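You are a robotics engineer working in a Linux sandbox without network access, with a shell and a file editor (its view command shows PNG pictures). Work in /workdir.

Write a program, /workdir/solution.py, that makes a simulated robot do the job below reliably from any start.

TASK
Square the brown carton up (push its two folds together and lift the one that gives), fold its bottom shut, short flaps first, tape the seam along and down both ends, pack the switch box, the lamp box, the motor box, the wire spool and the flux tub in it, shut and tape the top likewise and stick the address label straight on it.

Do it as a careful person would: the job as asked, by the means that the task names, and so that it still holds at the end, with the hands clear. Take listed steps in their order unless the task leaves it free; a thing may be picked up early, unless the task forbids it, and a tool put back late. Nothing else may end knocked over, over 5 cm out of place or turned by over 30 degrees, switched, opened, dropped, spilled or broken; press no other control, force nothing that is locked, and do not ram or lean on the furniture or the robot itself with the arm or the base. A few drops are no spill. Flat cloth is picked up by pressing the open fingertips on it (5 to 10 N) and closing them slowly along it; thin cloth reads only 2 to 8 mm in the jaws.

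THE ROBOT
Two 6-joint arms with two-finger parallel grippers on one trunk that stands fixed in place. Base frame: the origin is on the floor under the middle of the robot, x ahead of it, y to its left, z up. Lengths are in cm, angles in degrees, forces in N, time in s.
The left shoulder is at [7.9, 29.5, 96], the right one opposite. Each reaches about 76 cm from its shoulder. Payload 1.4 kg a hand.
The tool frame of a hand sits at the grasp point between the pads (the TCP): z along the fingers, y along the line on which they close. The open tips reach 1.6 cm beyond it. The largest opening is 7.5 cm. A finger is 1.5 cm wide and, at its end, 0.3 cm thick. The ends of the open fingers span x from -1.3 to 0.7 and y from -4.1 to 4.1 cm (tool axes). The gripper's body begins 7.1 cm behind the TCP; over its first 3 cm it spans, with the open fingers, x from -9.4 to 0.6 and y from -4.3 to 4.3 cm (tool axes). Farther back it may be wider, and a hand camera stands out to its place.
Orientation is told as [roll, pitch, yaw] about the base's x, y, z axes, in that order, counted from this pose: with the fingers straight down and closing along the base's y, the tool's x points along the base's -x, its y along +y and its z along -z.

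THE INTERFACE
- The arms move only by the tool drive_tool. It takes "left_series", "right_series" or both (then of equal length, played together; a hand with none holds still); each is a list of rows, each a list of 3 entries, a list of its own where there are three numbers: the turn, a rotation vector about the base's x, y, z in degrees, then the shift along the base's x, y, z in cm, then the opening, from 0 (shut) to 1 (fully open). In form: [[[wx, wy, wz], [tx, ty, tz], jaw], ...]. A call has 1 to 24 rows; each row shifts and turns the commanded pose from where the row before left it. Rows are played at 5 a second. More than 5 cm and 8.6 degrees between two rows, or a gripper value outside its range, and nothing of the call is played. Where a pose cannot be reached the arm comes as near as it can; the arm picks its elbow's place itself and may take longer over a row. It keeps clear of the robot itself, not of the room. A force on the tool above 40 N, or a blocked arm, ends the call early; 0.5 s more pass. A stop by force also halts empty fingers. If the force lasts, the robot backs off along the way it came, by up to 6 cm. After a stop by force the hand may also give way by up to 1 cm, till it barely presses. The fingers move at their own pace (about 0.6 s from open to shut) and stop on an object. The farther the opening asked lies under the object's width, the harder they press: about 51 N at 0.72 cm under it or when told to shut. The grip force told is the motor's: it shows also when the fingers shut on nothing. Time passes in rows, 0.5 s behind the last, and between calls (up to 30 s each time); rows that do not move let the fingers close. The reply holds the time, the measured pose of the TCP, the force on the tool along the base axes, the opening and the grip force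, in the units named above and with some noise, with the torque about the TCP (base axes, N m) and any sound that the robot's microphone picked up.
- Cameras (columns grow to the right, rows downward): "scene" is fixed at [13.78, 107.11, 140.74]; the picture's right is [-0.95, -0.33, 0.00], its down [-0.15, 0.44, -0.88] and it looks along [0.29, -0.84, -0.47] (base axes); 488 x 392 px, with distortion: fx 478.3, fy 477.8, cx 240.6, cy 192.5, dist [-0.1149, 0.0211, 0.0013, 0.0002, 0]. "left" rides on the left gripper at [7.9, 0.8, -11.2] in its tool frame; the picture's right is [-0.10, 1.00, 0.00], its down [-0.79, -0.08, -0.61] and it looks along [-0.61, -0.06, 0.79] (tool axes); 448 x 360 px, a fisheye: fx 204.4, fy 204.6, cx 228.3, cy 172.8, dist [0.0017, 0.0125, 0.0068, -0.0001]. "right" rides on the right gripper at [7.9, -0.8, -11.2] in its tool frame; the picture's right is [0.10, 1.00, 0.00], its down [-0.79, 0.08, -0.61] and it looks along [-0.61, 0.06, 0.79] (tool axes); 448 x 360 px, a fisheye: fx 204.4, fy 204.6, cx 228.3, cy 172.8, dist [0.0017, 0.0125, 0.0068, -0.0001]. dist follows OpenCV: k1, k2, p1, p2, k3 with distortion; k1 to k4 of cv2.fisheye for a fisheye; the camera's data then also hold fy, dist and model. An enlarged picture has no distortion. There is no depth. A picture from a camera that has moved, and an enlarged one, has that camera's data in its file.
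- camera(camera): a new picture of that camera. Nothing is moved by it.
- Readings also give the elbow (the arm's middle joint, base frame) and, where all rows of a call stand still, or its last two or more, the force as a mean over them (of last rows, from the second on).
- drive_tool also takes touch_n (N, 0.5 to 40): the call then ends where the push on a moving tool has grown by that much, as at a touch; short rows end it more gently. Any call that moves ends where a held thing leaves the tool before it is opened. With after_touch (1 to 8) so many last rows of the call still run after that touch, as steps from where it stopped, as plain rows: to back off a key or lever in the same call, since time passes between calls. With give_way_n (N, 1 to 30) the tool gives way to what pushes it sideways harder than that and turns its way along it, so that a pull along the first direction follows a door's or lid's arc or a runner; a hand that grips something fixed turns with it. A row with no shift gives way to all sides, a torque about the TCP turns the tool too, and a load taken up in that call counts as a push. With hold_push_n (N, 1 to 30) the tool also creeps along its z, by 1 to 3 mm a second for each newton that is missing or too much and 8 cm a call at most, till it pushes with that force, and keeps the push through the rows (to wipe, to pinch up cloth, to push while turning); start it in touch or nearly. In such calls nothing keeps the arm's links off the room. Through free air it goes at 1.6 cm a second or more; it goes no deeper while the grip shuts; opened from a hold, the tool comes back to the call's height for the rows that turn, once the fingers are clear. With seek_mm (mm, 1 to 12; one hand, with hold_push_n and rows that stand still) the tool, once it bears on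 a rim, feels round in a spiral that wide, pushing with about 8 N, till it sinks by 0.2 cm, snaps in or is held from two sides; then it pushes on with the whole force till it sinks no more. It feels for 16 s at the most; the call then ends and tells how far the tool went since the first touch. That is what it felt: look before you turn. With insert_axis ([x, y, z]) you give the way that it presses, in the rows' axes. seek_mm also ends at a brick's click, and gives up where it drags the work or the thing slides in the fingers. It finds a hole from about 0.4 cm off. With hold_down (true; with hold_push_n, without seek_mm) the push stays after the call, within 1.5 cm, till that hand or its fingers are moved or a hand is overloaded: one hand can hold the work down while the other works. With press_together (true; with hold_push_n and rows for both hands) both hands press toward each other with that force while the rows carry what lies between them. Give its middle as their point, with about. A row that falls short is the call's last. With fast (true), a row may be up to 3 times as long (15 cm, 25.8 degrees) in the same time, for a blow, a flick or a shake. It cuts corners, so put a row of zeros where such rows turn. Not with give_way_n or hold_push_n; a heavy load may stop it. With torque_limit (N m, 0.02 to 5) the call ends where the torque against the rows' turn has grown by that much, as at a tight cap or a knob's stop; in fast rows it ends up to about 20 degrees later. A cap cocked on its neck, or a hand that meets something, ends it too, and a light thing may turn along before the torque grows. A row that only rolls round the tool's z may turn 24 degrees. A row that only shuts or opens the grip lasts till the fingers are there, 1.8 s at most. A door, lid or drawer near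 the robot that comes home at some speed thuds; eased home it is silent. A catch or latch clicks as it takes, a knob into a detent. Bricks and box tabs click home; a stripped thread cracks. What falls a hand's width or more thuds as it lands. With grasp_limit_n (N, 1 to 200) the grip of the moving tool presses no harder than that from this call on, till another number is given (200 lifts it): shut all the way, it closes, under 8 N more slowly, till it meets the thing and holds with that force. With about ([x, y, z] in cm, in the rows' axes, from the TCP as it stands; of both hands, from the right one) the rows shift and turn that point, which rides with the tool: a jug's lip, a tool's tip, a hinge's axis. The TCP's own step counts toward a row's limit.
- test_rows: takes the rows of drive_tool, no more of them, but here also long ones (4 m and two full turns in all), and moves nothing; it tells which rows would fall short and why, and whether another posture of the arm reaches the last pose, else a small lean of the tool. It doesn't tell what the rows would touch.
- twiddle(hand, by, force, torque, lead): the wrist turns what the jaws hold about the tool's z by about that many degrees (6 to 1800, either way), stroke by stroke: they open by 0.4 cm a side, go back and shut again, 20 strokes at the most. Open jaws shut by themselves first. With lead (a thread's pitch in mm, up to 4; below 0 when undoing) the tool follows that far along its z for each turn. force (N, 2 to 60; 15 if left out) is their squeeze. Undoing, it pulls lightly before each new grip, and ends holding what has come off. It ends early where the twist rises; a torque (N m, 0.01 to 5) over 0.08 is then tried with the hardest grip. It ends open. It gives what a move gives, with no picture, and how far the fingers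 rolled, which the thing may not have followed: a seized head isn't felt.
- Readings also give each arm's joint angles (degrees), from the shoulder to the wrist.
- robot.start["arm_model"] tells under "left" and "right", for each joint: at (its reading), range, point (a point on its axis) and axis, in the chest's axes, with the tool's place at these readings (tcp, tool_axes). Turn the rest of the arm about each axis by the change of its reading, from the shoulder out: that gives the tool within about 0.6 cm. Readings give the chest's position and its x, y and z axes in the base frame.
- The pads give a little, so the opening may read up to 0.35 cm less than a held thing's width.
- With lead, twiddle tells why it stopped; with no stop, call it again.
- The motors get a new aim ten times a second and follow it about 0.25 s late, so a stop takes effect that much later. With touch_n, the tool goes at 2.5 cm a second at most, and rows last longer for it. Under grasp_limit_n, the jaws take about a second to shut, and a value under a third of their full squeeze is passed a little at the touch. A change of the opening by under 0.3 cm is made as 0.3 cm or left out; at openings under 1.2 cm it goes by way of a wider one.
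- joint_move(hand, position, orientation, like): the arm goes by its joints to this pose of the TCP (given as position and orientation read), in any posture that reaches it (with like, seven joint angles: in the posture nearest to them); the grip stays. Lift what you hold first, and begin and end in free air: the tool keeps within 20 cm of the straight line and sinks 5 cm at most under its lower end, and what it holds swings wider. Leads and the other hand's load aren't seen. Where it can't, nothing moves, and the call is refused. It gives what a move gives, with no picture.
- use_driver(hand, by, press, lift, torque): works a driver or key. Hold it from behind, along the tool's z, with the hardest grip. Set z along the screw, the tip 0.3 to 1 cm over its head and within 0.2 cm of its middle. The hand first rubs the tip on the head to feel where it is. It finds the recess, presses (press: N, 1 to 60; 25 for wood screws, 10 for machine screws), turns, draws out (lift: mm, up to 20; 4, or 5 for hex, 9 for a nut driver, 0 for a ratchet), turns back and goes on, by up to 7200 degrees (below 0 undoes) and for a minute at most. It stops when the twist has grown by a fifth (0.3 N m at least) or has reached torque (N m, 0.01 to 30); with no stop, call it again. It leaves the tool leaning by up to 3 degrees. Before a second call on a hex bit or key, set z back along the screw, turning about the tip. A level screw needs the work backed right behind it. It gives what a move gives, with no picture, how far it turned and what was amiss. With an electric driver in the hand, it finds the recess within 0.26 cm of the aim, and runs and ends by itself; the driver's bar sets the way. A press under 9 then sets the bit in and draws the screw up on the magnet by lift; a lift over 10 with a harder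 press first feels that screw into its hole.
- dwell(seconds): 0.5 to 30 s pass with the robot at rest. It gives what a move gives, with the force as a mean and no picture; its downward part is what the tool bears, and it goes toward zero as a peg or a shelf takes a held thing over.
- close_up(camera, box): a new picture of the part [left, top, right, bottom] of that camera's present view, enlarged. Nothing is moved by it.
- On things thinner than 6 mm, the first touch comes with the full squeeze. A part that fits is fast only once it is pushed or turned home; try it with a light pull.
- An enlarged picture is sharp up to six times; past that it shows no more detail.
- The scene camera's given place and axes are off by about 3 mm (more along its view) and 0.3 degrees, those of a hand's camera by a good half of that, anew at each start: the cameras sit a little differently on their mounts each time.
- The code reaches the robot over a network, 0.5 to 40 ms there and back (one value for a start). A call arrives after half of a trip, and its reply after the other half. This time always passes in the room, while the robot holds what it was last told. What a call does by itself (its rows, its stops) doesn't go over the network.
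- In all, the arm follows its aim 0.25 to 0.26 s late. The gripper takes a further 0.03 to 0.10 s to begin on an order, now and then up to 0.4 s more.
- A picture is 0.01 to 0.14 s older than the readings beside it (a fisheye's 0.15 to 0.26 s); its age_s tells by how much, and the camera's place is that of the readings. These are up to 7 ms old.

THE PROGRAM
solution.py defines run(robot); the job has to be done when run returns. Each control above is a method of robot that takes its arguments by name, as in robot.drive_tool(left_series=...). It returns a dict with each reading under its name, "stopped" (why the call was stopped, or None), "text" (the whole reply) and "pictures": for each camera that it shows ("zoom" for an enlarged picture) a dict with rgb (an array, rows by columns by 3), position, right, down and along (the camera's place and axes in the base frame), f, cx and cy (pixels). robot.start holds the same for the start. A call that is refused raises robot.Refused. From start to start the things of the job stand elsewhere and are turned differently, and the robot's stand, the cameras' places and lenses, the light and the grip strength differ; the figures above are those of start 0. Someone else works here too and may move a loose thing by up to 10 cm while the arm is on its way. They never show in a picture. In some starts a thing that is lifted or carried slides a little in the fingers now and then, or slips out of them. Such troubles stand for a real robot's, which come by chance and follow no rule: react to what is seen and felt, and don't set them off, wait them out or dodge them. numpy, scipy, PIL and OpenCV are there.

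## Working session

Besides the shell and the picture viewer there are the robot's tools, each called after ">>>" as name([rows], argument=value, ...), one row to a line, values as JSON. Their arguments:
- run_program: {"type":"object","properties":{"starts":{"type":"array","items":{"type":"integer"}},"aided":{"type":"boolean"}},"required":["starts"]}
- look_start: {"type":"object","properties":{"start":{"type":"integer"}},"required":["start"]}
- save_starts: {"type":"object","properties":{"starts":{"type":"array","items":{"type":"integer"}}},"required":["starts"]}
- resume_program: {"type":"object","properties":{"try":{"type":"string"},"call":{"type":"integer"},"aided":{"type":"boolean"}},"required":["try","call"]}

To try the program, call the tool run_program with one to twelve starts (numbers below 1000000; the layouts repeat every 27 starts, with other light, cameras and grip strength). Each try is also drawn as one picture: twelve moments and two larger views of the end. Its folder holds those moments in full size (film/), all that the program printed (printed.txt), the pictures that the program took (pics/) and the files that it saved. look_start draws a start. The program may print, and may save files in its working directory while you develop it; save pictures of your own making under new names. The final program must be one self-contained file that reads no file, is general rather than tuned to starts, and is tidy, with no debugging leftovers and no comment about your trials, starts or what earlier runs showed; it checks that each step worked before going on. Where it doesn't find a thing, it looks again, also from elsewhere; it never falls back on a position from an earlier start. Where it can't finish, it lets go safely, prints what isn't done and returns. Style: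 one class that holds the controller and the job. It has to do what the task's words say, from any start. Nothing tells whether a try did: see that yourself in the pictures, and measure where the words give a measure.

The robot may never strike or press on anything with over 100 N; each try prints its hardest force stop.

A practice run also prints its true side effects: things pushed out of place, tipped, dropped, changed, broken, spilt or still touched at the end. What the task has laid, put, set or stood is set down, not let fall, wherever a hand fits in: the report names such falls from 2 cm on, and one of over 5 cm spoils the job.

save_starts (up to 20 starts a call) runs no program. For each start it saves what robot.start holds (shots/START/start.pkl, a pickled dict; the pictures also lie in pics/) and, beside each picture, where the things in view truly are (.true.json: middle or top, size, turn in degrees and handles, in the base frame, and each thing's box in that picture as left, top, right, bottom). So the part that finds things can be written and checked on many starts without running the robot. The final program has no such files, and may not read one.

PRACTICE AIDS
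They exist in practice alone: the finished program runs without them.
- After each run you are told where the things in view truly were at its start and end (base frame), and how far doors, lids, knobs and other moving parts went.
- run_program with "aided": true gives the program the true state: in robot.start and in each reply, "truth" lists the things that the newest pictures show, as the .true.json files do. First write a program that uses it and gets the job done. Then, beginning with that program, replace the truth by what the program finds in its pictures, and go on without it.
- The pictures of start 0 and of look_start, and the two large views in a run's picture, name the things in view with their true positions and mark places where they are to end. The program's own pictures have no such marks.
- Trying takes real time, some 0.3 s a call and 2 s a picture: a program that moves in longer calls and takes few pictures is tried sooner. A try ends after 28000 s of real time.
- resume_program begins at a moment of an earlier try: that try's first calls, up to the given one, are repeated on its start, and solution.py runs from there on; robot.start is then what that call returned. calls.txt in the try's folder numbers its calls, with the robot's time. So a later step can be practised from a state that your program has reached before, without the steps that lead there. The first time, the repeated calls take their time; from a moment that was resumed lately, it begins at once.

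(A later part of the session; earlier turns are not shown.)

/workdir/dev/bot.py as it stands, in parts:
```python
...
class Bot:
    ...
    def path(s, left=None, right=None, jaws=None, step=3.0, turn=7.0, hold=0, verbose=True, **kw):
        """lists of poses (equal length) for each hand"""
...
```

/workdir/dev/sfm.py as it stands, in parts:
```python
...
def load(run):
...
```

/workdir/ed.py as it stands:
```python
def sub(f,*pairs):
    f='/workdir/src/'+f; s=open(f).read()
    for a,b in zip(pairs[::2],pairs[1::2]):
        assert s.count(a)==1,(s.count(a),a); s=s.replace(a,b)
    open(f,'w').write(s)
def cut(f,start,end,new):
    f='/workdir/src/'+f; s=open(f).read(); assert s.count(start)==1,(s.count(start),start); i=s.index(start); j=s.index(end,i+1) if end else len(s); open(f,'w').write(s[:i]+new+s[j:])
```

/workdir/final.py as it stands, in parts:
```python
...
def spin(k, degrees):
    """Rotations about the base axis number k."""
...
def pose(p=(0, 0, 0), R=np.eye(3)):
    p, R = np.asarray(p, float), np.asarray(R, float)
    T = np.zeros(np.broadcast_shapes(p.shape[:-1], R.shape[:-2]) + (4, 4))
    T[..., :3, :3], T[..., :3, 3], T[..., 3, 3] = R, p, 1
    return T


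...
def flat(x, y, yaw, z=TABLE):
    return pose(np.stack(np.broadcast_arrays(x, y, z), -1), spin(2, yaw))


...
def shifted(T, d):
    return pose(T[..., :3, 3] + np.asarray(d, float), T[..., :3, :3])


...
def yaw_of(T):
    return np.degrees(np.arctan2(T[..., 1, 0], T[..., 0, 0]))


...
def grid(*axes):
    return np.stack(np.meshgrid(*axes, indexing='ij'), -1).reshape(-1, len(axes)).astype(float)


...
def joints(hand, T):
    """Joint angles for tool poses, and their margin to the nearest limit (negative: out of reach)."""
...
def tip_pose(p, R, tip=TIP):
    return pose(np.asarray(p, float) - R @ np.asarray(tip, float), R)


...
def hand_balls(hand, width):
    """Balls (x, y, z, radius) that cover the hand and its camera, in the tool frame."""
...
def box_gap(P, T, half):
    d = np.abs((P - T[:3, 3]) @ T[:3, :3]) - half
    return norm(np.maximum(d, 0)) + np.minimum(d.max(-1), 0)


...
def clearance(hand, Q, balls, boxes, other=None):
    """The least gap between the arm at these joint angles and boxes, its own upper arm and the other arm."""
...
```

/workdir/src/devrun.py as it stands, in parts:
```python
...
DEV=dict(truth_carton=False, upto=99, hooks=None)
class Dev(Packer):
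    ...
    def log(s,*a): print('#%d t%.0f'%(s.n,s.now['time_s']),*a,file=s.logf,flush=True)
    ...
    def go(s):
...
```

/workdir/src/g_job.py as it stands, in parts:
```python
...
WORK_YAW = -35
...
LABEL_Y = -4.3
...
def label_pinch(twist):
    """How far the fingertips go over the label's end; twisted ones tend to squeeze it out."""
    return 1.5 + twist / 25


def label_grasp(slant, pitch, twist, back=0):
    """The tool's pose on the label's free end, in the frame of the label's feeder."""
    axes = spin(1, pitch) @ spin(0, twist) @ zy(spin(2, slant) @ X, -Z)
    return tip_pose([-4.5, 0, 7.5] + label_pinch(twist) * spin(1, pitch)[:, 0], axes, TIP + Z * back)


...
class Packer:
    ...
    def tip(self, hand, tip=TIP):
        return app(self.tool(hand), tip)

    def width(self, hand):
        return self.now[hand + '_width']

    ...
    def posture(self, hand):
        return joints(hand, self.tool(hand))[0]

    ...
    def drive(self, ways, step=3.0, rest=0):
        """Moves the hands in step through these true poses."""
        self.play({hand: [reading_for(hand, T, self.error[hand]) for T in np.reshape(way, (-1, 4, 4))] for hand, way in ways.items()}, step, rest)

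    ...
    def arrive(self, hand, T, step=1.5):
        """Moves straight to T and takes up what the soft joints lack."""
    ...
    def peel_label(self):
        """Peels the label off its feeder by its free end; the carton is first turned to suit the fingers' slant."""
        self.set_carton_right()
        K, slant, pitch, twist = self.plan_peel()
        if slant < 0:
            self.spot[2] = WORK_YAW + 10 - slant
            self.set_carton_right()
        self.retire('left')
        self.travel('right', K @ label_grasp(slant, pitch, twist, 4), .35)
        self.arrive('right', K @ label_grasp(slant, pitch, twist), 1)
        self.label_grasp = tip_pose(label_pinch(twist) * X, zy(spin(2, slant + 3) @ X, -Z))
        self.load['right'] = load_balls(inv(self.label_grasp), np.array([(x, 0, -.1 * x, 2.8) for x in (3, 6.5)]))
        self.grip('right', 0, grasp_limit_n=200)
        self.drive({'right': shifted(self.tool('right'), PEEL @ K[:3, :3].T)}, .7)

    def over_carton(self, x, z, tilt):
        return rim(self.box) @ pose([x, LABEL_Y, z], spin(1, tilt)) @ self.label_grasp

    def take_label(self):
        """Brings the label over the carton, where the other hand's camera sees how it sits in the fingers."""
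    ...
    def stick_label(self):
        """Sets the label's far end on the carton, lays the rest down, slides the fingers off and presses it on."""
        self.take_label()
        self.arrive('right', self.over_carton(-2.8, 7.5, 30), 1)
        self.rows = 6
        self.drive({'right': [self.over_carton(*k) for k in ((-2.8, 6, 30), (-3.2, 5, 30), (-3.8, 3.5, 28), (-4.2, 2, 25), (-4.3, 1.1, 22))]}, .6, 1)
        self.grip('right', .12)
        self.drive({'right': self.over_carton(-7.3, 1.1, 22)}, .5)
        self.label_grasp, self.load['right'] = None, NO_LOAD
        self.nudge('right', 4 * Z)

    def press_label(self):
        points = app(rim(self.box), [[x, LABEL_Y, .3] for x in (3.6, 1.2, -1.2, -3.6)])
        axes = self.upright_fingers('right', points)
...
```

```bash
cd /workdir; export OMP_NUM_THREADS=1 OPENBLAS_NUM_THREADS=1; head -48 runs/120_start41/log.txt | cut -c1-200; cat solution.py; cat > t23.py <<'E'
import sys; sys.path.insert(0,'/workdir/src')
from lib import *
import pickle
lab=pickle.load(open('lab27.pkl','rb'))
G=grid(np.arange(-25, 41, 5), np.arange(10, 36, 5), np.arange(0, 26, 5))
for k,K in lab.items():
    holds = np.array([[label_grasp(*g), label_grasp(*g, 4), shifted(label_grasp(*g), PEEL[-2])] for g in G])
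    Q,m=joints('right',K@holds)
    room=BODY+[BENCH]
    gap=clearance('right',Q,hand_balls('right',2.6),room).min(1)
    off=np.abs(G-[15,15,0])
    sc=np.minimum(m.min(1), 8) + 3 * np.minimum(gap, 1.5) - off @ [.05, .08, .08] - off ** 2 @ [0, .004, .006] - 3 * (G[:, 0] < 0)
    i=sc.argmax(); print(k,K[:2,3].round(),round(yaw_of(K)),G[i],'m %.0f gap %.1f'%(m[i].min(),gap[i]),Q[i,0].round())
E
python t23.py
```

```text
#0 t1048 resume (np.float64(0.03000000000000469), '/workdir/runs/106_start41/state_18.pkl')
#0 t1048 == 18 sticking the label on real 0 cpu 0
#2 t1051   found label [ 41.8 -44.3  24.8] off [-0.2 -0.2  0.2] -0.2 1.57
#2 t1051   peel (np.float64(-15.0), np.float64(25.0), np.float64(20.0))
#16 t1076   carton [ 41   0 -16  -2  90  92  90  90]  off [ 0.2 -0.1 -0.3 -0. ] [-1 -2  0  0] sc 0.69 ev 165/165
#20 t1089 label ([41.8, -44.0, 81.5], -65.0, 0, [81.4, 81.6]) tip [ 39.6 -45.2  80.8] [ -37.   24.  162.  -57.   51. -104.] [0.4, 1.1, 0.5] 2.6
#21 t1090 label ([42.7, -44.8, 82.6], -69.0, 15, [81.5, 83.6]) tip [ 40.3 -45.8  82.4] [ -38.   23.  162.  -60.   50. -105.] [-1.9, 0.0, 4.6] 0.04
#22 t1094 label ([38.4, -45.7, 88.1], -69.0, 34, [85.2, 90.9]) tip [ 36.5 -46.9  89.7] [ -47.   -9.  161.  -21.   44. -112.] [0.4, 1.2, -1.8] 0.04
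#29 t1112   dbg held label [ 0.4 -0.4  0.3  6.2 -0.9 -2. ] 1.52 [0.5  0.38]
#36 t1122 label ([40.2, -3.3, 86.7], -105.0, 15, [85.5, 88.0]) tip [37.8 -2.5 87.4] [ 64.  61.  62.  81. 157.  20.] [-1.9, -3.9, 5.3] 0.04
#37 t1124 label ([40.2, -3.2, 86.5], -105.0, 12, [85.5, 87.6]) tip [37.9 -2.4 87.4] [ 64.  61.  63.  80. 157.  19.] [1.1, 2.5, -0.2] 0.86
#38 t1126   beyond reach right attempt/stick_label/nudge -8 [ 67.  60.  57.  94. 157.  28.]
#39 t1127 == 19 pressing it down real 149 cpu 9
#61 t1162   carton [41  2 -8 -2 90 92 90 90]  off [ 0.2 -0.2 -0.5 -0. ] [-1 -2  0  0] sc 0.72 ev 174/174
#61 t1162 TROUBLE Traceback (most recent call last): |   File "/workdir/src/g_job.py", line 1060, in attempt |     step() |     ~~~~^^ |   File "/workdir/src/g_job.py", line 987, in press_label |     
#61 t1162   dbg held label [ 0.7 -0.7  0.1 -0.  -0.  -0. ] 0.81 [0.01 0.01]
#63 t1166   ! settle attempt/let_go/free_hand/settle None
#63 t1166 label ([39.3, -12.7, 74.0], 167.0, 180, [74.0, 74.1]) tip [ 39.2  -9.  102. ] [ 32.  12.  79.  71.  77. -78.] [0.5, 0.5, 1.2] 2.26
#64 t1168 label ([39.3, -12.7, 74.0], 167.0, 180, [74.0, 74.1]) tip [ 39.2  -9.  102. ] [ 32.  12.  79.  71.  77. -78.] [1.5, 0.2, 0.4] 2.26
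#67 t1171   ! settle attempt/let_go/free_hand/settle None
#67 t1171 label ([39.3, -12.7, 74.0], 167.0, 180, [74.0, 74.1]) tip [ 39.2  -9.  102. ] [ 32.  12.  79.  71.  77. -78.] [0.0, 0.6, 0.8] 2.26
#68 t1172 label ([39.3, -12.7, 74.0], 167.0, 180, [74.0, 74.1]) tip [ 39.2  -8.9 102. ] [ 32.  12.  79.  71.  77. -77.] [-0.7, 0.9, -0.4] 2.66
#76 t1191   carton [41  2 -8 -2 90 92 90 90]  off [-0.2 -0.1  0.1 -0. ] [-1 -2  0  0] sc 0.70 ev 174/174
#91 t1222   carton [41  2 -8 -2 90 92 90 90]  off [ 0.1 -0.  -0.2 -0. ] [-1 -2  0  0] sc 0.72 ev 177/177
#91 t1222 TROUBLE Traceback (most recent call last): |   File "/workdir/src/g_job.py", line 1060, in attempt |     step() |     ~~~~^^ |   File "/workdir/src/g_job.py", line 987, in press_label |     
#91 t1222   dbg held label [ 1.3 -0.7 -0.  -0.5  0.   0. ] 0.8 [0.01 0.01]
#93 t1227   ! settle attempt/let_go/free_hand/settle None
#93 t1227 label ([39.3, -12.7, 74.0], 167.0, 180, [74.0, 74.1]) tip [ 39.1  -8.2 101.8] [ 33.  12.  80.  70.  77. -77.] [-0.1, -0.4, -0.7] 2.26
#94 t1229 label ([39.3, -12.7, 74.0], 167.0, 180, [74.0, 74.1]) tip [ 39.1  -8.2 101.8] [ 33.  12.  80.  70.  77. -77.] [-0.2, 0.5, -1.1] 2.26
#97 t1232   ! settle attempt/let_go/free_hand/settle None
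#97 t1232 label ([39.3, -12.7, 74.0], 167.0, 180, [74.0, 74.1]) tip [ 39.1  -8.3 101.7] [ 33.  12.  80.  70.  77. -77.] [1.3, 1.2, 1.4] 2.26
#98 t1233 label ([39.3, -12.7, 74.0], 167.0, 180, [74.0, 74.1]) tip [ 39.1  -8.2 101.7] [ 33.  12.  80.  70.  77. -77.] [-0.4, -0.3, 0.4] 2.66
#107 t1253   carton [41  2 -8 -2 90 92 90 90]  off [ 0.  -0.  -0.2 -0. ] [-1 -2  0  0] sc 0.76 ev 194/194
#122 t1285   carton [41  2 -8 -2 90 92 90 90]  off [ 0.1 -0.2 -0.5 -0. ] [ 0 -2  0  0] sc 0.72 ev 177/177
#122 t1285 TROUBLE Traceback (most recent call last): |   File "/workdir/src/g_job.py", line 1060, in attempt |     step() |     ~~~~^^ |   File "/workdir/src/g_job.py", line 987, in press_label |    
#122 t1285   dbg held label [ 0.7 -0.8 -0.   0.2 -0.  -0. ] 0.77 [0.01 0.01]
#124 t1290   ! settle attempt/let_go/free_hand/settle None
#124 t1290 label ([39.3, -12.7, 74.0], 167.0, 180, [74.0, 74.1]) tip [ 39.2  -8.2 101.7] [ 33.  12.  80.  70.  77. -77.] [1.2, -0.6, -0.4] 2.26
#125 t1291 label ([39.3, -12.7, 74.0], 167.0, 180, [74.0, 74.1]) tip [ 39.2  -8.2 101.7] [ 33.  12.  79.  70.  77. -77.] [-1.0, 0.5, -0.3] 2.26
#128 t1294   ! settle attempt/let_go/free_hand/settle None
#128 t1294 label ([39.3, -12.7, 74.0], 167.0, 180, [74.0, 74.1]) tip [ 39.2  -8.2 101.7] [ 33.  12.  80.  70.  77. -77.] [-3.5, -1.6, -3.1] 2.26
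#129 t1296 label ([39.3, -12.7, 74.0], 167.0, 180, [74.0, 74.1]) tip [ 39.2  -8.2 101.7] [ 33.  12.  80.  70.  77. -77.] [-0.8, 0.3, -0.4] 2.66
#138 t1316   carton [41  2 -8 -2 90 92 90 90]  off [ 0. -0.  0. -0.] [ 0 -2  0  0] sc 0.74 ev 188/189
#153 t1348   carton [41  2 -8 -2 90 92 90 90]  off [ 0.2 -0.1 -0.4 -0. ] [ 0 -2  0  0] sc 0.71 ev 175/175
#153 t1348 TROUBLE Traceback (most recent call last): |   File "/workdir/src/g_job.py", line 1060, in attempt |     step() |     ~~~~^^ |   File "/workdir/src/g_job.py", line 987, in press_label |    
#153 t1348   dbg held label [ 0.8 -0.7 -0.  -0.2  0.   0. ] 0.79 [0.01 0.01]
#155 t1352   ! settle attempt/let_go/free_hand/settle None
#155 t1352 label ([39.3, -12.7, 74.0], 167.0, 180, [74.0, 74.1]) tip [ 39.2  -8.  101.7] [ 33.  13.  79.  70.  77. -77.] [1.3, 0.9, 0.5] 2.26
import sys; sys.path.insert(0,'/workdir/src')
from devrun import *
import lib
class D(Dev):
    def snap(s):
        l=s.fresh.get('address label'); s.log('label',l and (l['centre'],l['yaw'],l['tilt'],l['foot_top_z']),'tip',s.tip('right').round(1),s.posture('right').round(),s.now['right_contact_force'],s.width('right'))
    def grip(s,hand,jaw,**k):
        s.snap(); Dev.grip(s,hand,jaw,**k); s.snap()
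    def peel_label(s):
        Dev.peel_label(s); s.snap()
def run(robot):
    DEV['upto']=20; D(robot).go()
0 [ 52. -51.] -7 [15. 15.  0.] m 11 gap 4.8 [ -38.   48.  139.  -77.   45. -101.]
1 [ 60. -36.] 3 [15. 15.  0.] m 8 gap 5.1 [-13.  50. 133. -76.  59. -95.]
2 [ 49. -31.] 5 [20. 25.  0.] m 10 gap 5.2 [-12.  35. 159. -75.  55. -99.]
3 [ 49. -37.] -18 [ 5. 25.  0.] m 9 gap 5.3 [  3.  36. 157. -77. 104. -81.]
4 [ 47. -45.] 3 [10. 20.  5.] m 9 gap 3.9 [ -37.   40.  155.  -77.   43. -103.]
5 [ 49. -49.] 15 [ 5. 10.  5.] m 8 gap 2.9 [ -44.   51.  139.  -79.   27. -103.]
6 [ 47. -42.] -29 [ 5. 25.  0.] m 11 gap 5.3 [  1.  36. 156. -75. 112. -77.]
7 [ 48. -52.] -2 [10. 15.  0.] m 8 gap 2.5 [ -44.   47.  146.  -79.   40. -105.]
8 [ 41. -38.] 21 [ 5. 20. 25.] m 7 gap 2.0 [-38.  36. 166. -76.  31. -95.]
9 [ 54. -43.] 33 [ 0. 10. 15.] m 11 gap 4.5 [-36.  50. 128. -62.  24. -99.]
10 [ 58. -36.] 19 [10. 15.  0.] m 10 gap 5.1 [ -22.   48.  133.  -69.   41. -105.]
11 [ 50. -39.] 22 [ 5. 15. 10.] m 11 gap 5.0 [ -31.   45.  147.  -77.   34. -100.]
12 [ 58. -34.] 3 [15. 20.  0.] m 14 gap 5.3 [-10.  44. 140. -72.  63. -95.]
13 [ 54. -32.] 20 [15. 15.  0.] m 8 gap 5.1 [ -19.   47.  143.  -76.   38. -105.]
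14 [ 42. -44.] 25 [-10.  15.  20.] m 7 gap 2.0 [ -44.   37.  161.  -75.   35. -100.]
15 [ 52. -38.] 17 [10. 15.  5.] m 10 gap 5.0 [ -27.   47.  144.  -78.   38. -101.]
16 [ 55. -42.] -13 [20. 20.  0.] m 8 gap 5.3 [-19.  44. 144. -77.  64. -92.]
17 [ 45. -40.] -28 [ 0. 25.  0.] m 10 gap 5.3 [  8.  35. 158. -73. 122. -73.]
18 [ 57. -41.] -11 [15. 20.  0.] m 10 gap 5.3 [-13.  44. 141. -74.  73. -91.]
19 [ 48. -33.] 0 [25. 25.  0.] m 11 gap 5.2 [ -18.   35.  159.  -73.   49. -100.]
20 [ 44. -46.] -23 [30. 25.  0.] m 8 gap 3.6 [-38.  36. 162. -78.  47. -98.]
21 [ 55. -30.] -19 [ 0. 15.  0.] m 9 gap 5.1 [ 20.  49. 136. -77. 127. -78.]
22 [ 64. -36.] -10 [15. 15.  0.] m 9 gap 5.1 [ -5.  52. 126. -73.  80. -89.]
23 [ 60. -30.] -33 [15. 15.  0.] m 17 gap 5.1 [ 17.  52. 123. -68. 124. -76.]
24 [ 61. -37.] 5 [15. 15.  0.] m 11 gap 5.1 [-16.  50. 131. -74.  55. -96.]
25 [ 48. -34.] 26 [ 0. 20. 10.] m 10 gap 5.1 [ -21.   39.  158.  -78.   46. -100.]
26 [ 59. -40.] -3 [20. 15.  0.] m 9 gap 5.0 [-20.  50. 134. -76.  53. -96.]
```

```bash
cd /workdir; export OMP_NUM_THREADS=1 OPENBLAS_NUM_THREADS=1; grep -n "def hand_balls" -A22 src/a_geo.py; grep -n "^LIMITS\|^TIP" -A1 src/a_geo.py; grep -h "label (" runs/11[5-9]_start41/log.txt | cut -c1-170 | head -30; sed -n 66,72p src/d_things.py
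```

```text
202:def hand_balls(hand, width):
203-    """Balls (x, y, z, radius) that cover the hand and its camera, in the tool frame."""
204-    x, z, r = FINGER.T
205-    fingers = [np.c_[x, s * (width / 2 + .8 * r), z, r] for s in (-1, 1)]
206-    palm = [(x, y, -7.5, 1.35) for x in (-8.3, -5.7, -3.1, -.6) for y in (-3.15, 0, 3.15)]
207-    motor = [(-4.4, 0, z, 3) for z in (-10.5, -13.5, -16.6)]
208-    camera = [(x, .5 * SIDE[hand], -12, .8) for x in (.5, 2.3, 4.1, 5.9)] + [(8.6, .8 * SIDE[hand], -12, 1.8)]
209-    return np.vstack(fingers + [palm, motor, camera])
210-
211-
212-def arm_balls(hand, Q, balls):
213-    """Centres and radii of the balls that cover the hand and the arm."""
214-    shoulder, elbow, pitch, wrist, last, T = links(hand, Q)
215-    arm = [wrist - 4.6 * last[..., 0], (pitch + wrist) / 2]
216-    arm += [pitch + (elbow - pitch) * s for s in np.linspace(0, 1, 7)] + [elbow + (shoulder - elbow) * s for s in np.linspace(.2, 1, 5)]
217-    return np.concatenate([app(T, balls[:, :3]), np.stack(arm, -2)], -2), np.r_[balls[:, 3], ARM_RADII]
218-
219-
220-def box_gap(P, T, half):
221-    d = np.abs((P - T[:3, 3]) @ T[:3, :3]) - half
222-    return norm(np.maximum(d, 0)) + np.minimum(d.max(-1), 0)
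223-
224-
121:LIMITS = np.array([[-148, 173], [-88, 118], [2, 175], [-88, 88], [2, 178], [-118, 118]], float)
122-UPPER, FORE, LINK, BEND = 26.4, 25.22, 7.41, 13.75
--
124:TIP = np.array([-.15, 0, 1.85])
125-STIFFNESS = np.array([80, 80, 80, 10, 10, 10.])
#7 t1061 label ([41.8, -44.0, 81.8], -65.0, 0, [81.4, 82.2]) tip [ 39.  -45.8  81.1] [ -42.   14.  142.   -2.   44. -107.] [-3.5, 0.3, 4.1] 2.62
#4 t1061 label ([41.8, -44.0, 81.5], -65.0, 0, [81.4, 81.6]) tip [ 35.4 -45.7  82.9] [ -49.   17.  168.  -55.   40. -110.] [0.1, -0.8, 1.0] 2.28
#5 t1062 label ([41.8, -44.0, 81.5], -65.0, 0, [81.4, 81.6]) tip [ 36.6 -45.4  82.3] [ -45.   21.  167.  -60.   42. -106.] [0.0, 0.0, 1.3] 2.28
#6 t1063 label ([41.8, -44.0, 81.5], -65.0, 0, [81.4, 81.6]) tip [ 37.7 -45.3  81.7] [ -43.   24.  166.  -63.   44. -104.] [-0.1, -0.2, -0.1] 2.28
#8 t1064 label ([41.8, -44.0, 81.5], -65.0, 0, [81.4, 81.6]) tip [ 39.  -45.6  81.2] [ -41.   28.  163.  -66.   45. -102.] [0.5, 0.9, 2.1] 2.28
#9 t1066 label ([42.5, -44.9, 82.5], -71.0, 15, [81.5, 83.4]) tip [ 39.5 -45.9  82.5] [ -41.   27.  163.  -68.   45. -103.] [-2.3, -0.3, 4.5] 0.02
#10 t1067 label ([42.3, -44.6, 82.7], -72.0, 16, [81.5, 83.9]) tip [ 39.3 -45.6  83. ] [ -41.   24.  164.  -65.   45. -103.] [-1.0, -1.5, 3.0] 0.02
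#11 t1068 label ([41.9, -44.4, 83.4], -72.0, 22, [81.5, 85.3]) tip [ 39.  -45.7  84.4] [ -42.   18.  165.  -60.   45. -103.] [0.3, -0.3, -1.5] 0.02
#12 t1069 label ([40.8, -44.7, 84.2], -72.0, 31, [81.6, 86.8]) tip [ 38.2 -46.1  85.9] [ -44.   11.  165.  -51.   43. -105.] [1.3, 0.3, -1.8] 0.02
#4 t1061 label ([41.8, -44.0, 81.5], -65.0, 0, [81.4, 81.6]) tip [ 35.2 -45.9  82.7] [ -49.   17.  168.  -53.   39. -111.] [0.2, -0.7, 0.8] 2.58
#6 t1064 label ([41.8, -44.0, 81.5], -65.0, 0, [81.4, 81.6]) tip [ 38.7 -45.6  81. ] [ -42.   29.  164.  -67.   45. -103.] [0.4, 3.1, -3.7] 2.58
#7 t1065 label ([41.8, -44.0, 81.5], -65.0, 0, [81.4, 81.6]) tip [ 38.7 -45.3  82.1] [ -41.   25.  164.  -64.   45. -103.] [0.4, -0.3, -4.4] 2.58
#8 t1066 label ([42.4, -44.2, 81.6], -71.0, 0, [81.5, 81.6]) tip [ 38.8 -45.4  82.7] [ -41.   23.  165.  -63.   45. -103.] [-1.0, -0.2, 3.0] 0.0
#9 t1067 label ([42.4, -44.2, 81.6], -71.0, 0, [81.5, 81.6]) tip [ 38.6 -45.1  83.6] [ -41.   18.  165.  -59.   45. -103.] [0.8, -0.4, -2.7] 0.0
#10 t1068 label ([42.4, -44.2, 81.6], -71.0, 0, [81.5, 81.6]) tip [ 37.9 -45.4  85.2] [ -43.   11.  166.  -50.   44. -105.] [0.5, 2.1, -0.4] 0.0
#11 t1070 label ([42.4, -44.2, 81.6], -71.0, 0, [81.5, 81.6]) tip [ 37.2 -45.6  86.6] [ -45.    3.  165.  -41.   42. -106.] [1.7, 0.0, -2.9] 0.0
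    'tape gun': thing(5.2, [circle(3.6, 1, 5.45, 5.4, 30), circle(3.6, 1, 5.45, 3.75), oblong(-15.35, -2.35, -2.8, -.6, 4.4, .7), circle(13.8, -4.9, 5.4, 1.3, 8)],
                      [('blue', np.vstack([patch(2, 5, -.5, 2.5, 5.4), patch(-14, -3, -2, -1.4, 4.4)])), ('orange', circle(3.6, 1, 5.4, 4.6)[:, :3])],
                      [block(-15.4, -2, -3.1, -.3, 0, 4.6), block(-2, 9, -4.5, 6.4, 0, 5.8), block(9, 15.4, -6.3, 1, 0, 5.8)], np.arange(-180, 180, 4), .3, .45),
    'label': thing(7.5, [oblong(-4.5, 4.5, -2.8, 2.8, 7.5, .5), oblong(-1.3, 9.3, -5.9, 5.9, 7.5, 2)],
                   [('white', oblong(-4.2, 4.2, -2.5, 2.5, 7.5)[:, :3]), ('dark', outline([(0, 4.5, 7.5), (7, 4.5, 7.5), (7, -4.5, 7.5), (0, -4.5, 7.5)], 1, False)[:, :3])],
                   [block(-2.1, 9.7, -6, 6, 0, 7.5)], np.arange(-180, 180, 4), .25, .45),
    'board': thing(.2, [line([0, -21, .2], [0, 21, .2], 40)], [('steel', patch(.6, 2.5, -20, 20, .2)), ('wood', patch(-1.5, -.6, -20, 20, .2))],
```

```bash
cd /workdir; export OMP_NUM_THREADS=1 OPENBLAS_NUM_THREADS=1; sed -n 595,640p src/g_job.py; cat > t24.py <<'E'
import sys; sys.path.insert(0,'/workdir/src')
from lib import *
def T_(slant,pinch,x,z,tilt): return pose([x, LABEL_Y, z], spin(1, tilt))@tip_pose(pinch*X, zy(spin(2, slant + 3) @ X, -Z))
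B=hand_balls('right',.9)[2*len(FINGER):]
box=[(pose([0,0,-5.6]),np.array([10.85,7.85,5.6]))]
for slant,pinch in ((30,1.5),(15,1.5),(5,1.5),(0,1.5),(0,2.3),(-15,1.5),(-15,2.3)):
    out=[]
    for tilt in (22,26,30,34,38):
        T=T_(slant,pinch,-4.3,1.1+pinch*np.sin(np.radians(tilt))-1.5*np.sin(np.radians(22)),tilt); P=app(T,B[:,:3]); g=box_gap(P,*box[0])-B[:,3]
        out.append('%.1f %s'%(g.min(),P[g.argmin()].round()[:2]))
    print(slant,pinch,out)
for slant in (-15,0,15,30):
  for yaw in (-35,-20,-10,0,10):
    S=flat(41,0,yaw,85.5); r=[]
    for tilt in (22,30):
        W=[S@T_(slant,1.5,*k) for k in ((-3.5,8,30),(-4.3,1.1,tilt),(-9,1.1,tilt),(-9,5,tilt))]
        Q,m=joints('right',np.array(W)); r.append(m.round())
    print(slant,yaw,*r)
E
python t24.py
```

```text
        for hand in HANDS:
            self.travel(hand, holds[hand] @ pose(-5 * Z), .4)
        for hand in HANDS:
            self.arrive(hand, holds[hand])
            self.grip(hand, 0, grasp_limit_n=30)
        holds = {hand: shifted(self.tool(hand), -SIDE[hand] * 7.67 * np.radians(skew + 3) * axes[:, 0]) for hand in HANDS}
        for hand in HANDS * 2:
            self.arrive(hand, holds[hand], .5)
        for hand in HANDS:
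            self.grip(hand, .4)
        self.draw_back()
        self.box.numbers[3] = -1
        self.measure_carton()

    def slide_carton(self, goal):
        """Takes the standing carton by its long walls between two fingertips and slides it to this place."""
        start, axes = self.box.numbers[:3].copy(), {}

        def contact(hand, s, gap=0, R=None):
            wall = rim(self.box, start + s * (goal - start)) @ turn(2, 90 + 90 * SIDE[hand])
            return wall @ tip_pose([0, -8.15 - gap, -.45 * self.box.depth], axes[hand] if R is None else R), wall[:3, :3]

        G = grid(np.arange(-45, 46, 15), np.arange(15, 46, 10), np.arange(-180, 180, 30))
        stances = spin(2, 90 + G[:, 0]) @ spin(1, G[:, 1]) @ zy(X, Y) @ spin(2, G[:, 2])
        for hand in HANDS:
            Q, margin = self.reach(hand, np.array([contact(hand, s, gap, stances)[0] for s, gap in ((0, 0), (0, 2.5), (.5, 0), (1, 0), (1, 2.5))]))
            balls = hand_balls(hand, 0)
            gap = np.minimum(clearance(hand, Q[0], balls[balls[:, 2] < -1], plates(self.box)), clearance(hand, Q, balls, self.room('carton')).min(0))
            axes[hand] = stances[np.argmax(np.minimum(margin.min(0), 12) / 3 + 3 * np.minimum(gap, 1.5) - np.abs(G[:, :2]) @ [.02, .02])]
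            self.travel(hand, contact(hand, 0, 2.5)[0], 0)
        self.drive({hand: contact(hand, 0)[0] for hand in HANDS}, 1)
        self.lead(contact, [0, *np.linspace(0, 1, int(norm((goal - start) / [2.5, 2.5, 8])) + 2), 1], 4 * Y, [-3, 4, -1], [3, 4, 1])
        self.drive({hand: contact(hand, 1, 2.5)[0] for hand in HANDS}, 1)
        self.box.numbers[:3] = goal
        self.measure_carton(doubt=1.5)

    def set_carton_right(self):
        """Keeps the carton square and on the working spot, where the arms reach all of it."""
        for _ in range(4):
            if self.box.depth == OPEN_DEPTH and self.box.numbers[4:].max() < 45 and not -6 < self.box.numbers[3] < 3:
                self.true_up()
            elif (np.abs(self.box.numbers[:3] - self.spot) > [2.8, 3.5, 8]).any():
                self.slide_carton(self.spot)

    # ------------------------------------------------------------ flaps

30 1.5 ['0.2 [-12.  -9.]', '0.5 [-12.  -9.]', '1.0 [-12.  -9.]', '1.4 [-12.  -9.]', '2.0 [-11.  -9.]']
15 1.5 ['0.5 [-12.  -7.]', '1.0 [-12.  -7.]', '1.4 [-12.  -7.]', '2.0 [-12.  -7.]', '2.5 [-12.  -7.]']
5 1.5 ['0.8 [-13.  -5.]', '1.2 [-13.  -5.]', '1.7 [-13.  -5.]', '2.2 [-13.  -5.]', '2.8 [-12.  -5.]']
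0 1.5 ['0.9 [-13.  -4.]', '1.3 [-13.  -4.]', '1.7 [-13.  -4.]', '2.3 [-13.  -4.]', '2.8 [-12.  -4.]']
0 2.3 ['0.3 [-12.  -4.]', '0.8 [-12.  -4.]', '1.4 [-12.  -4.]', '2.0 [-12.  -4.]', '2.6 [-12.  -4.]']
-15 1.5 ['-0.9 [-11.   6.]', '-0.4 [-11.   6.]', '0.2 [-11.   6.]', '0.7 [-11.   6.]', '1.3 [-11.   6.]']
-15 2.3 ['-0.9 [-10.   6.]', '-0.4 [-10.   6.]', '0.2 [-10.   6.]', '0.7 [-10.   6.]', '1.3 [-10.   6.]']
-15 -35 [-33. -33. -39. -43.] [-33. -18. -32. -36.]
-15 -20 [13. 19.  5. -1.] [13. 23. 12.  6.]
-15 -10 [27. 20. 20. 20.] [27. 27. 28. 28.]
-15 0 [30. 23. 20. 20.] [30. 30. 28. 28.]
-15 10 [36. 30. 26. 26.] [36. 36. 32. 32.]
0 -35 [14. 17.  0. -6.] [14. 24. 10.  4.]
0 -20 [29. 21. 20. 20.] [29. 29. 28. 28.]
0 -10 [34. 26. 22. 22.] [34. 33. 30. 30.]
0 0 [42. 35. 29. 29.] [42. 41. 36. 36.]
0 10 [40. 30. 24. 25.] [40. 34. 28. 31.]
15 -35 [28. 20. 19. 19.] [28. 28. 26. 26.]
15 -20 [37. 29. 24. 24.] [37. 36. 31. 31.]
15 -10 [42. 34. 32. 32.] [42. 37. 35. 38.]
15 0 [35. 26. 21. 22.] [35. 29. 24. 27.]
15 10 [30. 20. 13. 14.] [30. 24. 16. 19.]
30 -35 [34. 26. 21. 21.] [34. 33. 28. 28.]
30 -20 [36. 29. 29. 31.] [36. 31. 31. 33.]
30 -10 [29. 21. 19. 20.] [29. 24. 21. 23.]
30 0 [25. 14. 11. 11.] [25. 19. 13. 15.]
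30 10 [24. 11.  4.  7.] [24. 18.  9. 11.]
```

```bash
cd /workdir; export OMP_NUM_THREADS=1 OPENBLAS_NUM_THREADS=1; cat > t.py <<'E'
from ed import *
sub('g_job.py',"    return 1.5 + twist / 25\n","    return np.interp(twist, [10, 20], [1.5, 2.3])\n",
"""        if slant < 0:
            self.spot[2] = WORK_YAW + 10 - slant
""","""        if slant < 5:
            self.spot[2] = -20 - slant
""",
"""        self.take_label()
        self.arrive('right', self.over_carton(-2.8, 7.5, 30), 1)
        self.rows = 6
        self.drive({'right': [self.over_carton(*k) for k in ((-2.8, 6, 30), (-3.2, 5, 30), (-3.8, 3.5, 28), (-4.2, 2, 25), (-4.3, 1.1, 22))]}, .6, 1)
        self.grip('right', .12)
        self.drive({'right': self.over_carton(-7.3, 1.1, 22)}, .5)
""","""        self.take_label()
        # Fingers that slant to the right have the wrist over the carton, and so have to stay steeper.
        pinch, least = app(self.label_grasp, TIP)[0], np.interp(self.label_grasp[1, 2], [-.25, .05], [33, 22])
        low = .55 + pinch * np.sin(np.radians(least))
        self.arrive('right', self.over_carton(-2.8, 7.5, 30), 1)
        self.rows = 6
        way = (-2.8, 6, 30), (-3.2, 5, 30), (-3.8, 3.5, 28), (-4.2, low + .9, 25), (-4.3, low, 22)
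        self.drive({'right': [self.over_carton(x, z, max(tilt, least)) for x, z, tilt in way]}, .6, 1)
        self.grip('right', .12)
        self.drive({'right': self.over_carton(-6.3 - pinch, low, least)}, .5)
""")
E
python t.py; cat > solution.py <<'E'
import sys; sys.path.insert(0,'/workdir/src')
from devrun import *
import lib
class D(Dev):
    def snap(s,w=''):
        l=s.fresh.get('address label'); s.log('label',w,l and (app(inv(rim(s.box)),l['centre']).round(1),l['yaw'],l['tilt'],l['foot_top_z']),'tip',app(inv(rim(s.box)),s.tip('right')).round(1),s.posture('right').round(),s.now['right_contact_force'],s.width('right'))
    def grip(s,hand,jaw,**k):
        s.snap('before grip'); Dev.grip(s,hand,jaw,**k); s.snap('gripped')
    def nudge(s,*a,**k):
        s.snap('before nudge'); Dev.nudge(s,*a,**k); s.snap('nudged')
    def peel_label(s):
        Dev.peel_label(s); s.snap('peeled')
def run(robot):
    DEV['upto']=22; D(robot).go()
E
```

```text
(no output)
```

>>> resume_program(try="106_start41", call=501, aided=true)

```text
start 41: the program ran to its end; ended at 1210 s after 87 calls; force stops 0; side effects: none; picture: runs/121_start41/film.png
truly, at the start (base frame, cm): brown carton middle [41.3, 12.8, 74.2], turned -93.0 degrees; switch box middle [39.5, 35.5, 75.6], turned -87.0 degrees; brown carton inside top [36.3, 13.0, 81.8], turned -93.0 degrees; lamp box middle [48.0, 39.3, 75.7], turned 2.0 degrees; motor box middle [47.5, 31.7, 76.1], turned -3.0 degrees; wire spool middle [32.0, 39.5, 75.8], turned 90.0 degrees; flux tub middle [32.2, 31.5, 76.3], turned -90.0 degrees; address label middle [41.8, -44.0, 81.5], turned -65.0 degrees; brown carton back bottom flap middle [31.2, -1.7, 75.1], turned to 0.0 degrees (shut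 90.0, open 0.0); brown carton back wall middle [40.6, -2.2, 75.1], turned to 178.0 degrees (shut 90.0, open 0.0); brown carton front bottom flap middle [31.9, 13.2, 74.2], turned to 0.0 degrees (shut 90.0, open 0.0); brown carton left bottom flap middle [32.4, 16.2, 74.8], turned to 0.0 degrees (shut 90.0, open 0.0); brown carton left wall middle [41.4, 15.8, 74.8], turned to 2.0 degrees (shut 90.0, open 0.0); order tray middle [40.0, 35.5, 74.6], turned -90.0 degrees; brown carton back top flap middle [49.9, -2.6, 75.1], turned to 0.0 degrees (shut 90.0, open 0.0); blue tape gun middle [39.5, -21.9, 76.9], turned 0.0 degrees
truly, at the end (base frame, cm): brown carton middle [41.1, 7.6, 79.7], turned -17.0 degrees; address label middle [37.3, -3.4, 85.5], turned -108.0 degrees; label feeder middle [45.3, -42.4, 77.7], turned -65.0 degrees; order tray middle [40.0, 35.5, 74.6], turned -90.0 degrees; blue tape gun middle [38.1, -22.3, 76.9], turned 0.0 degrees; orange t-shirt middle [53.9, 59.7, 77.1], its own corners (two of the hem, then the upper outer ends) [[57.1, 60.8, 74.9], [54.5, 61.5, 74.1], [48.1, 68.3, 74.1], [56.6, 49.7, 74.2]], the middle of its top edge [49.5, 58.0, 74.2], 21% lying open; brown carton back wall middle [37.1, -7.2, 79.7], turned to 92.0 degrees (shut 90.0, open 0.0); brown carton back top flap middle [38.2, -3.6, 85.3], turned to 90.2 degrees (shut 90.0, open 0.0); brown carton front top flap middle [40.0, 4.0, 85.3], turned to 90.1 degrees (shut 90.0, open 0.0); brown carton left top flap middle [32.6, 2.3, 84.9], turned to 90.5 degrees (shut 90.0, open 0.0); brown carton left wall middle [28.9, 3.3, 79.7], turned to 88.0 degrees (shut 90.0, open 0.0)
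truly, parts that move: brown carton back bottom flap turns from 90 (shut) to 0 (open) degrees: 0 at the start, 0 to 90 on the way, 90 at the end; brown carton back wall turns from 90 (shut) to 0 (open) degrees: 178 at the start, 92 to 178 on the way, 92 at the end; brown carton front bottom flap turns from 90 (shut) to 0 (open) degrees: 0 at the start, 0 to 0 on the way, 0 at the end; brown carton left bottom flap turns from 90 (shut) to 0 (open) degrees: 0 at the start, 0 to 0 on the way, 0 at the end; brown carton left wall turns from 90 (shut) to 0 (open) degrees: 2 at the start, 2 to 88 on the way, 88 at the end; brown carton back top flap turns from 90 (shut) to 0 (open) degrees: 0 at the start, 0 to 90.3 on the way, 90.2 at the end; brown carton right top flap turns from 90 (shut) to 0 (open) degrees: 92.4 at the start, 92.1 to 92.4 on the way, 92.1 at the end; brown carton right wall turns from 90 (shut) to 0 (open) degrees: 88 at the start, 88 to 88 on the way, 88 at the end
The label sits 1 degrees off straight.
done
```

```bash
cd /workdir; cut -c1-200 runs/121_start41/log.txt | head -50
```

```text
#0 t1048 resume (np.float64(0.03000000000000469), '/workdir/runs/106_start41/state_18.pkl')
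#0 t1048 == 18 sticking the label on real 0 cpu 0
#2 t1051   found label [ 41.7 -44.3  24.9] off [-0.2 -0.3  0.2] -0.1 1.54
#2 t1051   peel (np.float64(-15.0), np.float64(25.0), np.float64(20.0))
#17 t1082   carton [ 41   0 -12  -2  91  92  90  90]  off [ 0.2 -0.1 -1.2 -0. ] [-1 -2  0  0] sc 0.63 ev 150/150
#23 t1102 label before grip (array([ 10.4, -42.9,  -4. ]), -65.0, 0, [81.4, 81.6]) tip [  8.6 -44.8  -4.8] [ -38.   24.  161.  -56.   50. -105.] [0.8, 1.1, -2.7] 2.6
#24 t1104 label gripped (array([ 11.1, -43.1,  -3. ]), -69.0, 16, [81.5, 83.6]) tip [  9.3 -44.7  -3.3] [ -38.   24.  161.  -59.   49. -106.] [-3.1, 2.4, 3.6] 0.04
#25 t1108 label peeled (array([  7.1, -45. ,   2.5]), -70.0, 34, [85.2, 90.8]) tip [  5.9 -46.6   4. ] [ -47.   -8.  160.  -20.   42. -113.] [0.1, 1.4, -2.6] 0.04
#32 t1125   dbg held label [ 0.3  0.1  0.4  3.2  0.3 -2. ] 1.59 [0.47 0.41]
#39 t1135 label before grip (array([-0.3, -3.9,  1. ]), -102.0, 3, [85.5, 87.4]) tip [-2.7 -4.   0.9] [ 62.  48.  81.  57. 148.  -3.] [0.6, 0.2, 0.3] 0.04
#40 t1136 label gripped (array([-0.4, -4.1,  1. ]), -106.0, 8, [85.5, 87.5]) tip [-2.6 -4.   0.9] [ 62.  48.  81.  57. 148.  -3.] [0.5, -0.2, -0.9] 0.86
#42 t1139 label before nudge (array([-3.1, -4.3,  0.4]), -108.0, 5, [85.5, 86.3]) tip [-6.6 -4.   0.8] [ 68.  49.  80.  65. 147.   7.] [0.7, 2.6, 0.0] 0.86
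#43 t1140 label nudged (array([-3.1, -4.3,  0. ]), -108.0, 3, [85.5, 85.7]) tip [-6.7 -3.7  4.6] [ 68.  47.  75.  73. 147.   7.] [0.5, -1.0, -1.1] 0.86
#43 t1140 == 19 pressing it down real 256 cpu 8
#59 t1164 label before nudge (array([-3.1, -4.3, -0. ]), -108.0, 0, [85.5, 85.6]) tip [-3.7 -4.   1.6] [35. 34. 81. 65. 90. 80.] [1.1, 1.0, 0.0] 2.24
#60 t1165 label nudged (array([-3.1, -4.3, -0. ]), -108.0, 0, [85.5, 85.6]) tip [-3.7 -3.8  4.3] [36. 33. 76. 71. 90. 81.] [2.3, 1.0, -0.7] 2.24
#65 t1176   carton [ 39   0 -17  -2  90  92  90  90]  off [ 0.1 -0.2 -0.3 -0. ] [ 0 -2  0  0] sc 0.71 ev 167/168
#65 t1176   dbg held label [-0.7  0.5  0.  -0.7 -0.  -0. ] 1.47 [0.8  0.86]
#65 t1176 == 20 putting the gun back real 1722 cpu 15
#68 t1186   found tape gun [ 24.8 -41.6  56.9] off [-0.2  0.1  0. ] -0.1 1.32
#73 t1194 label before grip (array([-0.8, -3.8, -0. ]), -108.0, 0, [85.5, 85.6]) tip [ -1.6 -51.  -11. ] [ -45.   17.  140.   25.   80. -103.] [-0.6, 3.0, 1.5] 5.95
#74 t1195 label gripped (array([-0.8, -3.8, -0. ]), -108.0, 0, [85.5, 85.6]) tip [ -1.5 -51.  -10.9] [ -46.   17.  140.   25.   80. -103.] [0.9, 0.2, 0.0] 2.19
#76 t1197   seat put_gun_back lean 7 [-7.6 -1.7  0.3] true axis [-0.4  0.   0.4]
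#82 t1201   seat put_gun_back lean 10 [-7.6 -1.7  0.5] true axis [-0.3  0.1  1.1]
#83 t1204 label before grip (array([-0.8, -3.8, -0. ]), -108.0, 0, [85.5, 85.6]) tip [ -0.6 -24.7 -10.1] [ 14.  19. 134.  19.  92.  14.] [-0.1, -0.4, -2.0] 2.19
#84 t1205 label gripped (array([-0.8, -3.8, -0. ]), -108.0, 0, [85.5, 85.6]) tip [  0.1 -24.3 -10. ] [ 14.  19. 134.  18.  92.  14.] [-0.1, -0.9, -0.5] 5.99
#84 t1205 label before nudge (array([-0.8, -3.8, -0. ]), -108.0, 0, [85.5, 85.6]) tip [  0.1 -24.3 -10. ] [ 14.  19. 134.  18.  92.  14.] [-0.1, -0.9, -0.5] 5.99
#85 t1207 label nudged (array([-0.8, -3.8, -0. ]), -108.0, 0, [85.5, 85.6]) tip [ -0.2 -24.   -3. ] [ 15.   8. 128.  36.  92.  15.] [0.6, -0.6, -1.1] 5.99
#85 t1207 == 21 taking the hands away real 1763 cpu 19
#87 t1210 == done real 1766 cpu 19
```

```bash
cd /workdir; for d in runs/099_* runs/106_* runs/116*; do echo $d; awk '/== 1[7-9]|== 2[01]/{print "   ",$0} /carton \[/{c=$0} /== 1[89]|== 20/{print "      ",substr(c,1,60)} /peel \(/{print $0}' $d/log.txt | cut -c1-90 | grep -v "== 17\|== 21" | tr -s ' ' | tr '\n' ';' | sed 's/np.float64//g; s/sticking the label on//; s/pressing it down//; s/putting the gun back//; s/#[0-9]* t[0-9]*//g; s/cpu [0-9]*//g; s/off [^;]*//g'; echo; done
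```

```text
runs/099_start27

runs/099_start28
  == 18  real 1944 ;  carton [ 43 0 -36 -3 92 94 90 90] ;  == 19  real 2025 ;  carton [ 43 0 -36 -3 92 94 90 90] ;  == 20  real 2082 ;  carton [ 43 0 -36 -3 92 94 90 90] ;
runs/099_start29
  == 18  real 1969 ;  carton [ 43 0 -35 -1 92 92 90 90] ;  == 19  real 2378 ;  carton [ 43 0 -35 -1 92 92 90 90] ;  == 20  real 3338 ;  carton [ 43 0 -35 -1 92 92 90 90] ;
runs/099_start30
  == 18  real 2130 ;  carton [ 43 1 -34 -2 91 92 90 90] ;  == 19  real 2207 ;  carton [ 43 1 -34 -2 91 92 90 90] ;  == 20  real 2254 ;  carton [ 43 1 -34 -2 91 92 90 90] ;
runs/099_start31
  == 18  real 1939 ;  carton [ 43 0 -35 -3 93 92 90 90] ;  == 19  real 2343 ;  carton [ 43 0 -35 -3 93 92 90 90] ;  == 20  real 3509 ;  carton [ 43 1 -35 -3 93 92 90 90] ;
runs/099_start32
  == 18  real 1940 ;  carton [ 43 0 -33 -3 92 91 90 90] ;  == 19  real 2024 ;  carton [ 43 0 -33 -3 92 91 90 90] ;  == 20  real 2070 ;  carton [ 43 0 -33 -3 92 91 90 90] ;
runs/099_start33
  == 18  real 1968 ;  carton [ 43 -1 -35 -3 92 92 90 90] ;  == 19  real 2395 ;  carton [ 43 -1 -35 -3 92 92 90 90] ;  == 20  real 3906 ;  carton [ 43 -1 -35 -3 92 92 90 90] ;
runs/099_start35
  == 18  real 1812 ;  carton [ 41 0 -33 -3 92 91 90 90] ;  == 19  real 2207 ;  carton [ 41 0 -33 -3 92 91 90 90] ;  == 20  real 2427 ;  carton [ 41 0 -34 -3 92 91 90 90] ;
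runs/106_start37
  == 18  real 2078 ;  carton [ 43 0 -34 -3 91 91 90 90] ;  == 19  real 2154 ;  carton [ 43 0 -34 -3 91 91 90 90] ;  == 20  real 2202 ;  carton [ 43 0 -34 -3 91 91 90 90] ;
runs/106_start38
  == 18  real 2047 ;  carton [ 43 0 -33 -3 92 92 90 90] ;  == 19  real 2117 ;  carton [ 43 0 -33 -3 92 92 90 90] ;  == 20  real 2162 ;  carton [ 43 0 -33 -3 92 92 90 90] ;
runs/106_start39
  == 18  real 1970 ;  carton [ 43 -1 -35 -3 92 92 90 90] ;  == 19  real 2041 ;  carton [ 43 -1 -35 -3 92 92 90 90] ;  == 20  real 2084 ;  carton [ 43 -1 -35 -3 92 92 90 90] ;
runs/106_start40
  == 18  real 1973 ;  carton [ 45 0 -32 -3 91 92 90 90] ;  == 19  real 2046 ;  carton [ 45 0 -32 -3 91 92 90 90] ;  == 20  real 2091 ;  carton [ 45 0 -32 -3 91 92 90 90] ;
runs/106_start41
  == 18  real 2034 ;  carton [ 42 1 -35 -2 91 92 90 90] ;
runs/106_start42
  == 18  real 1995 ;  carton [ 44 0 -32 -3 92 91 90 90] ;  == 19  real 2435 ;  carton [ 44 0 -32 -3 92 91 90 90] ;  == 20  real 2875 ;  carton [ 44 0 -32 -3 92 91 90 90] ;
runs/106_start43
  == 18  real 2231 ;  carton [ 43 0 -35 -3 93 91 90 90] ;
runs/106_start44
  == 18  real 2058 ;  carton [ 44 0 -33 -3 92 92 90 90] ;  == 19  real 2545 ;  carton [ 44 0 -33 -3 92 92 90 90] ;  == 20  real 3554 ;  carton [ 44 0 -33 -3 92 92 90 90] ;
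runs/116_start41
  == 18  real 0 ; ; peel ((-15.0), (20.0), (20.0)); peel ((-15.0), (20.0), (20.0));  == 19  real 168 ;  carton [ 41 0 -18 -2 91 92 90 90] ;  == 20  real 228 ;  carton [ 41 0 -17 -2 90 92 90 90] ;
```

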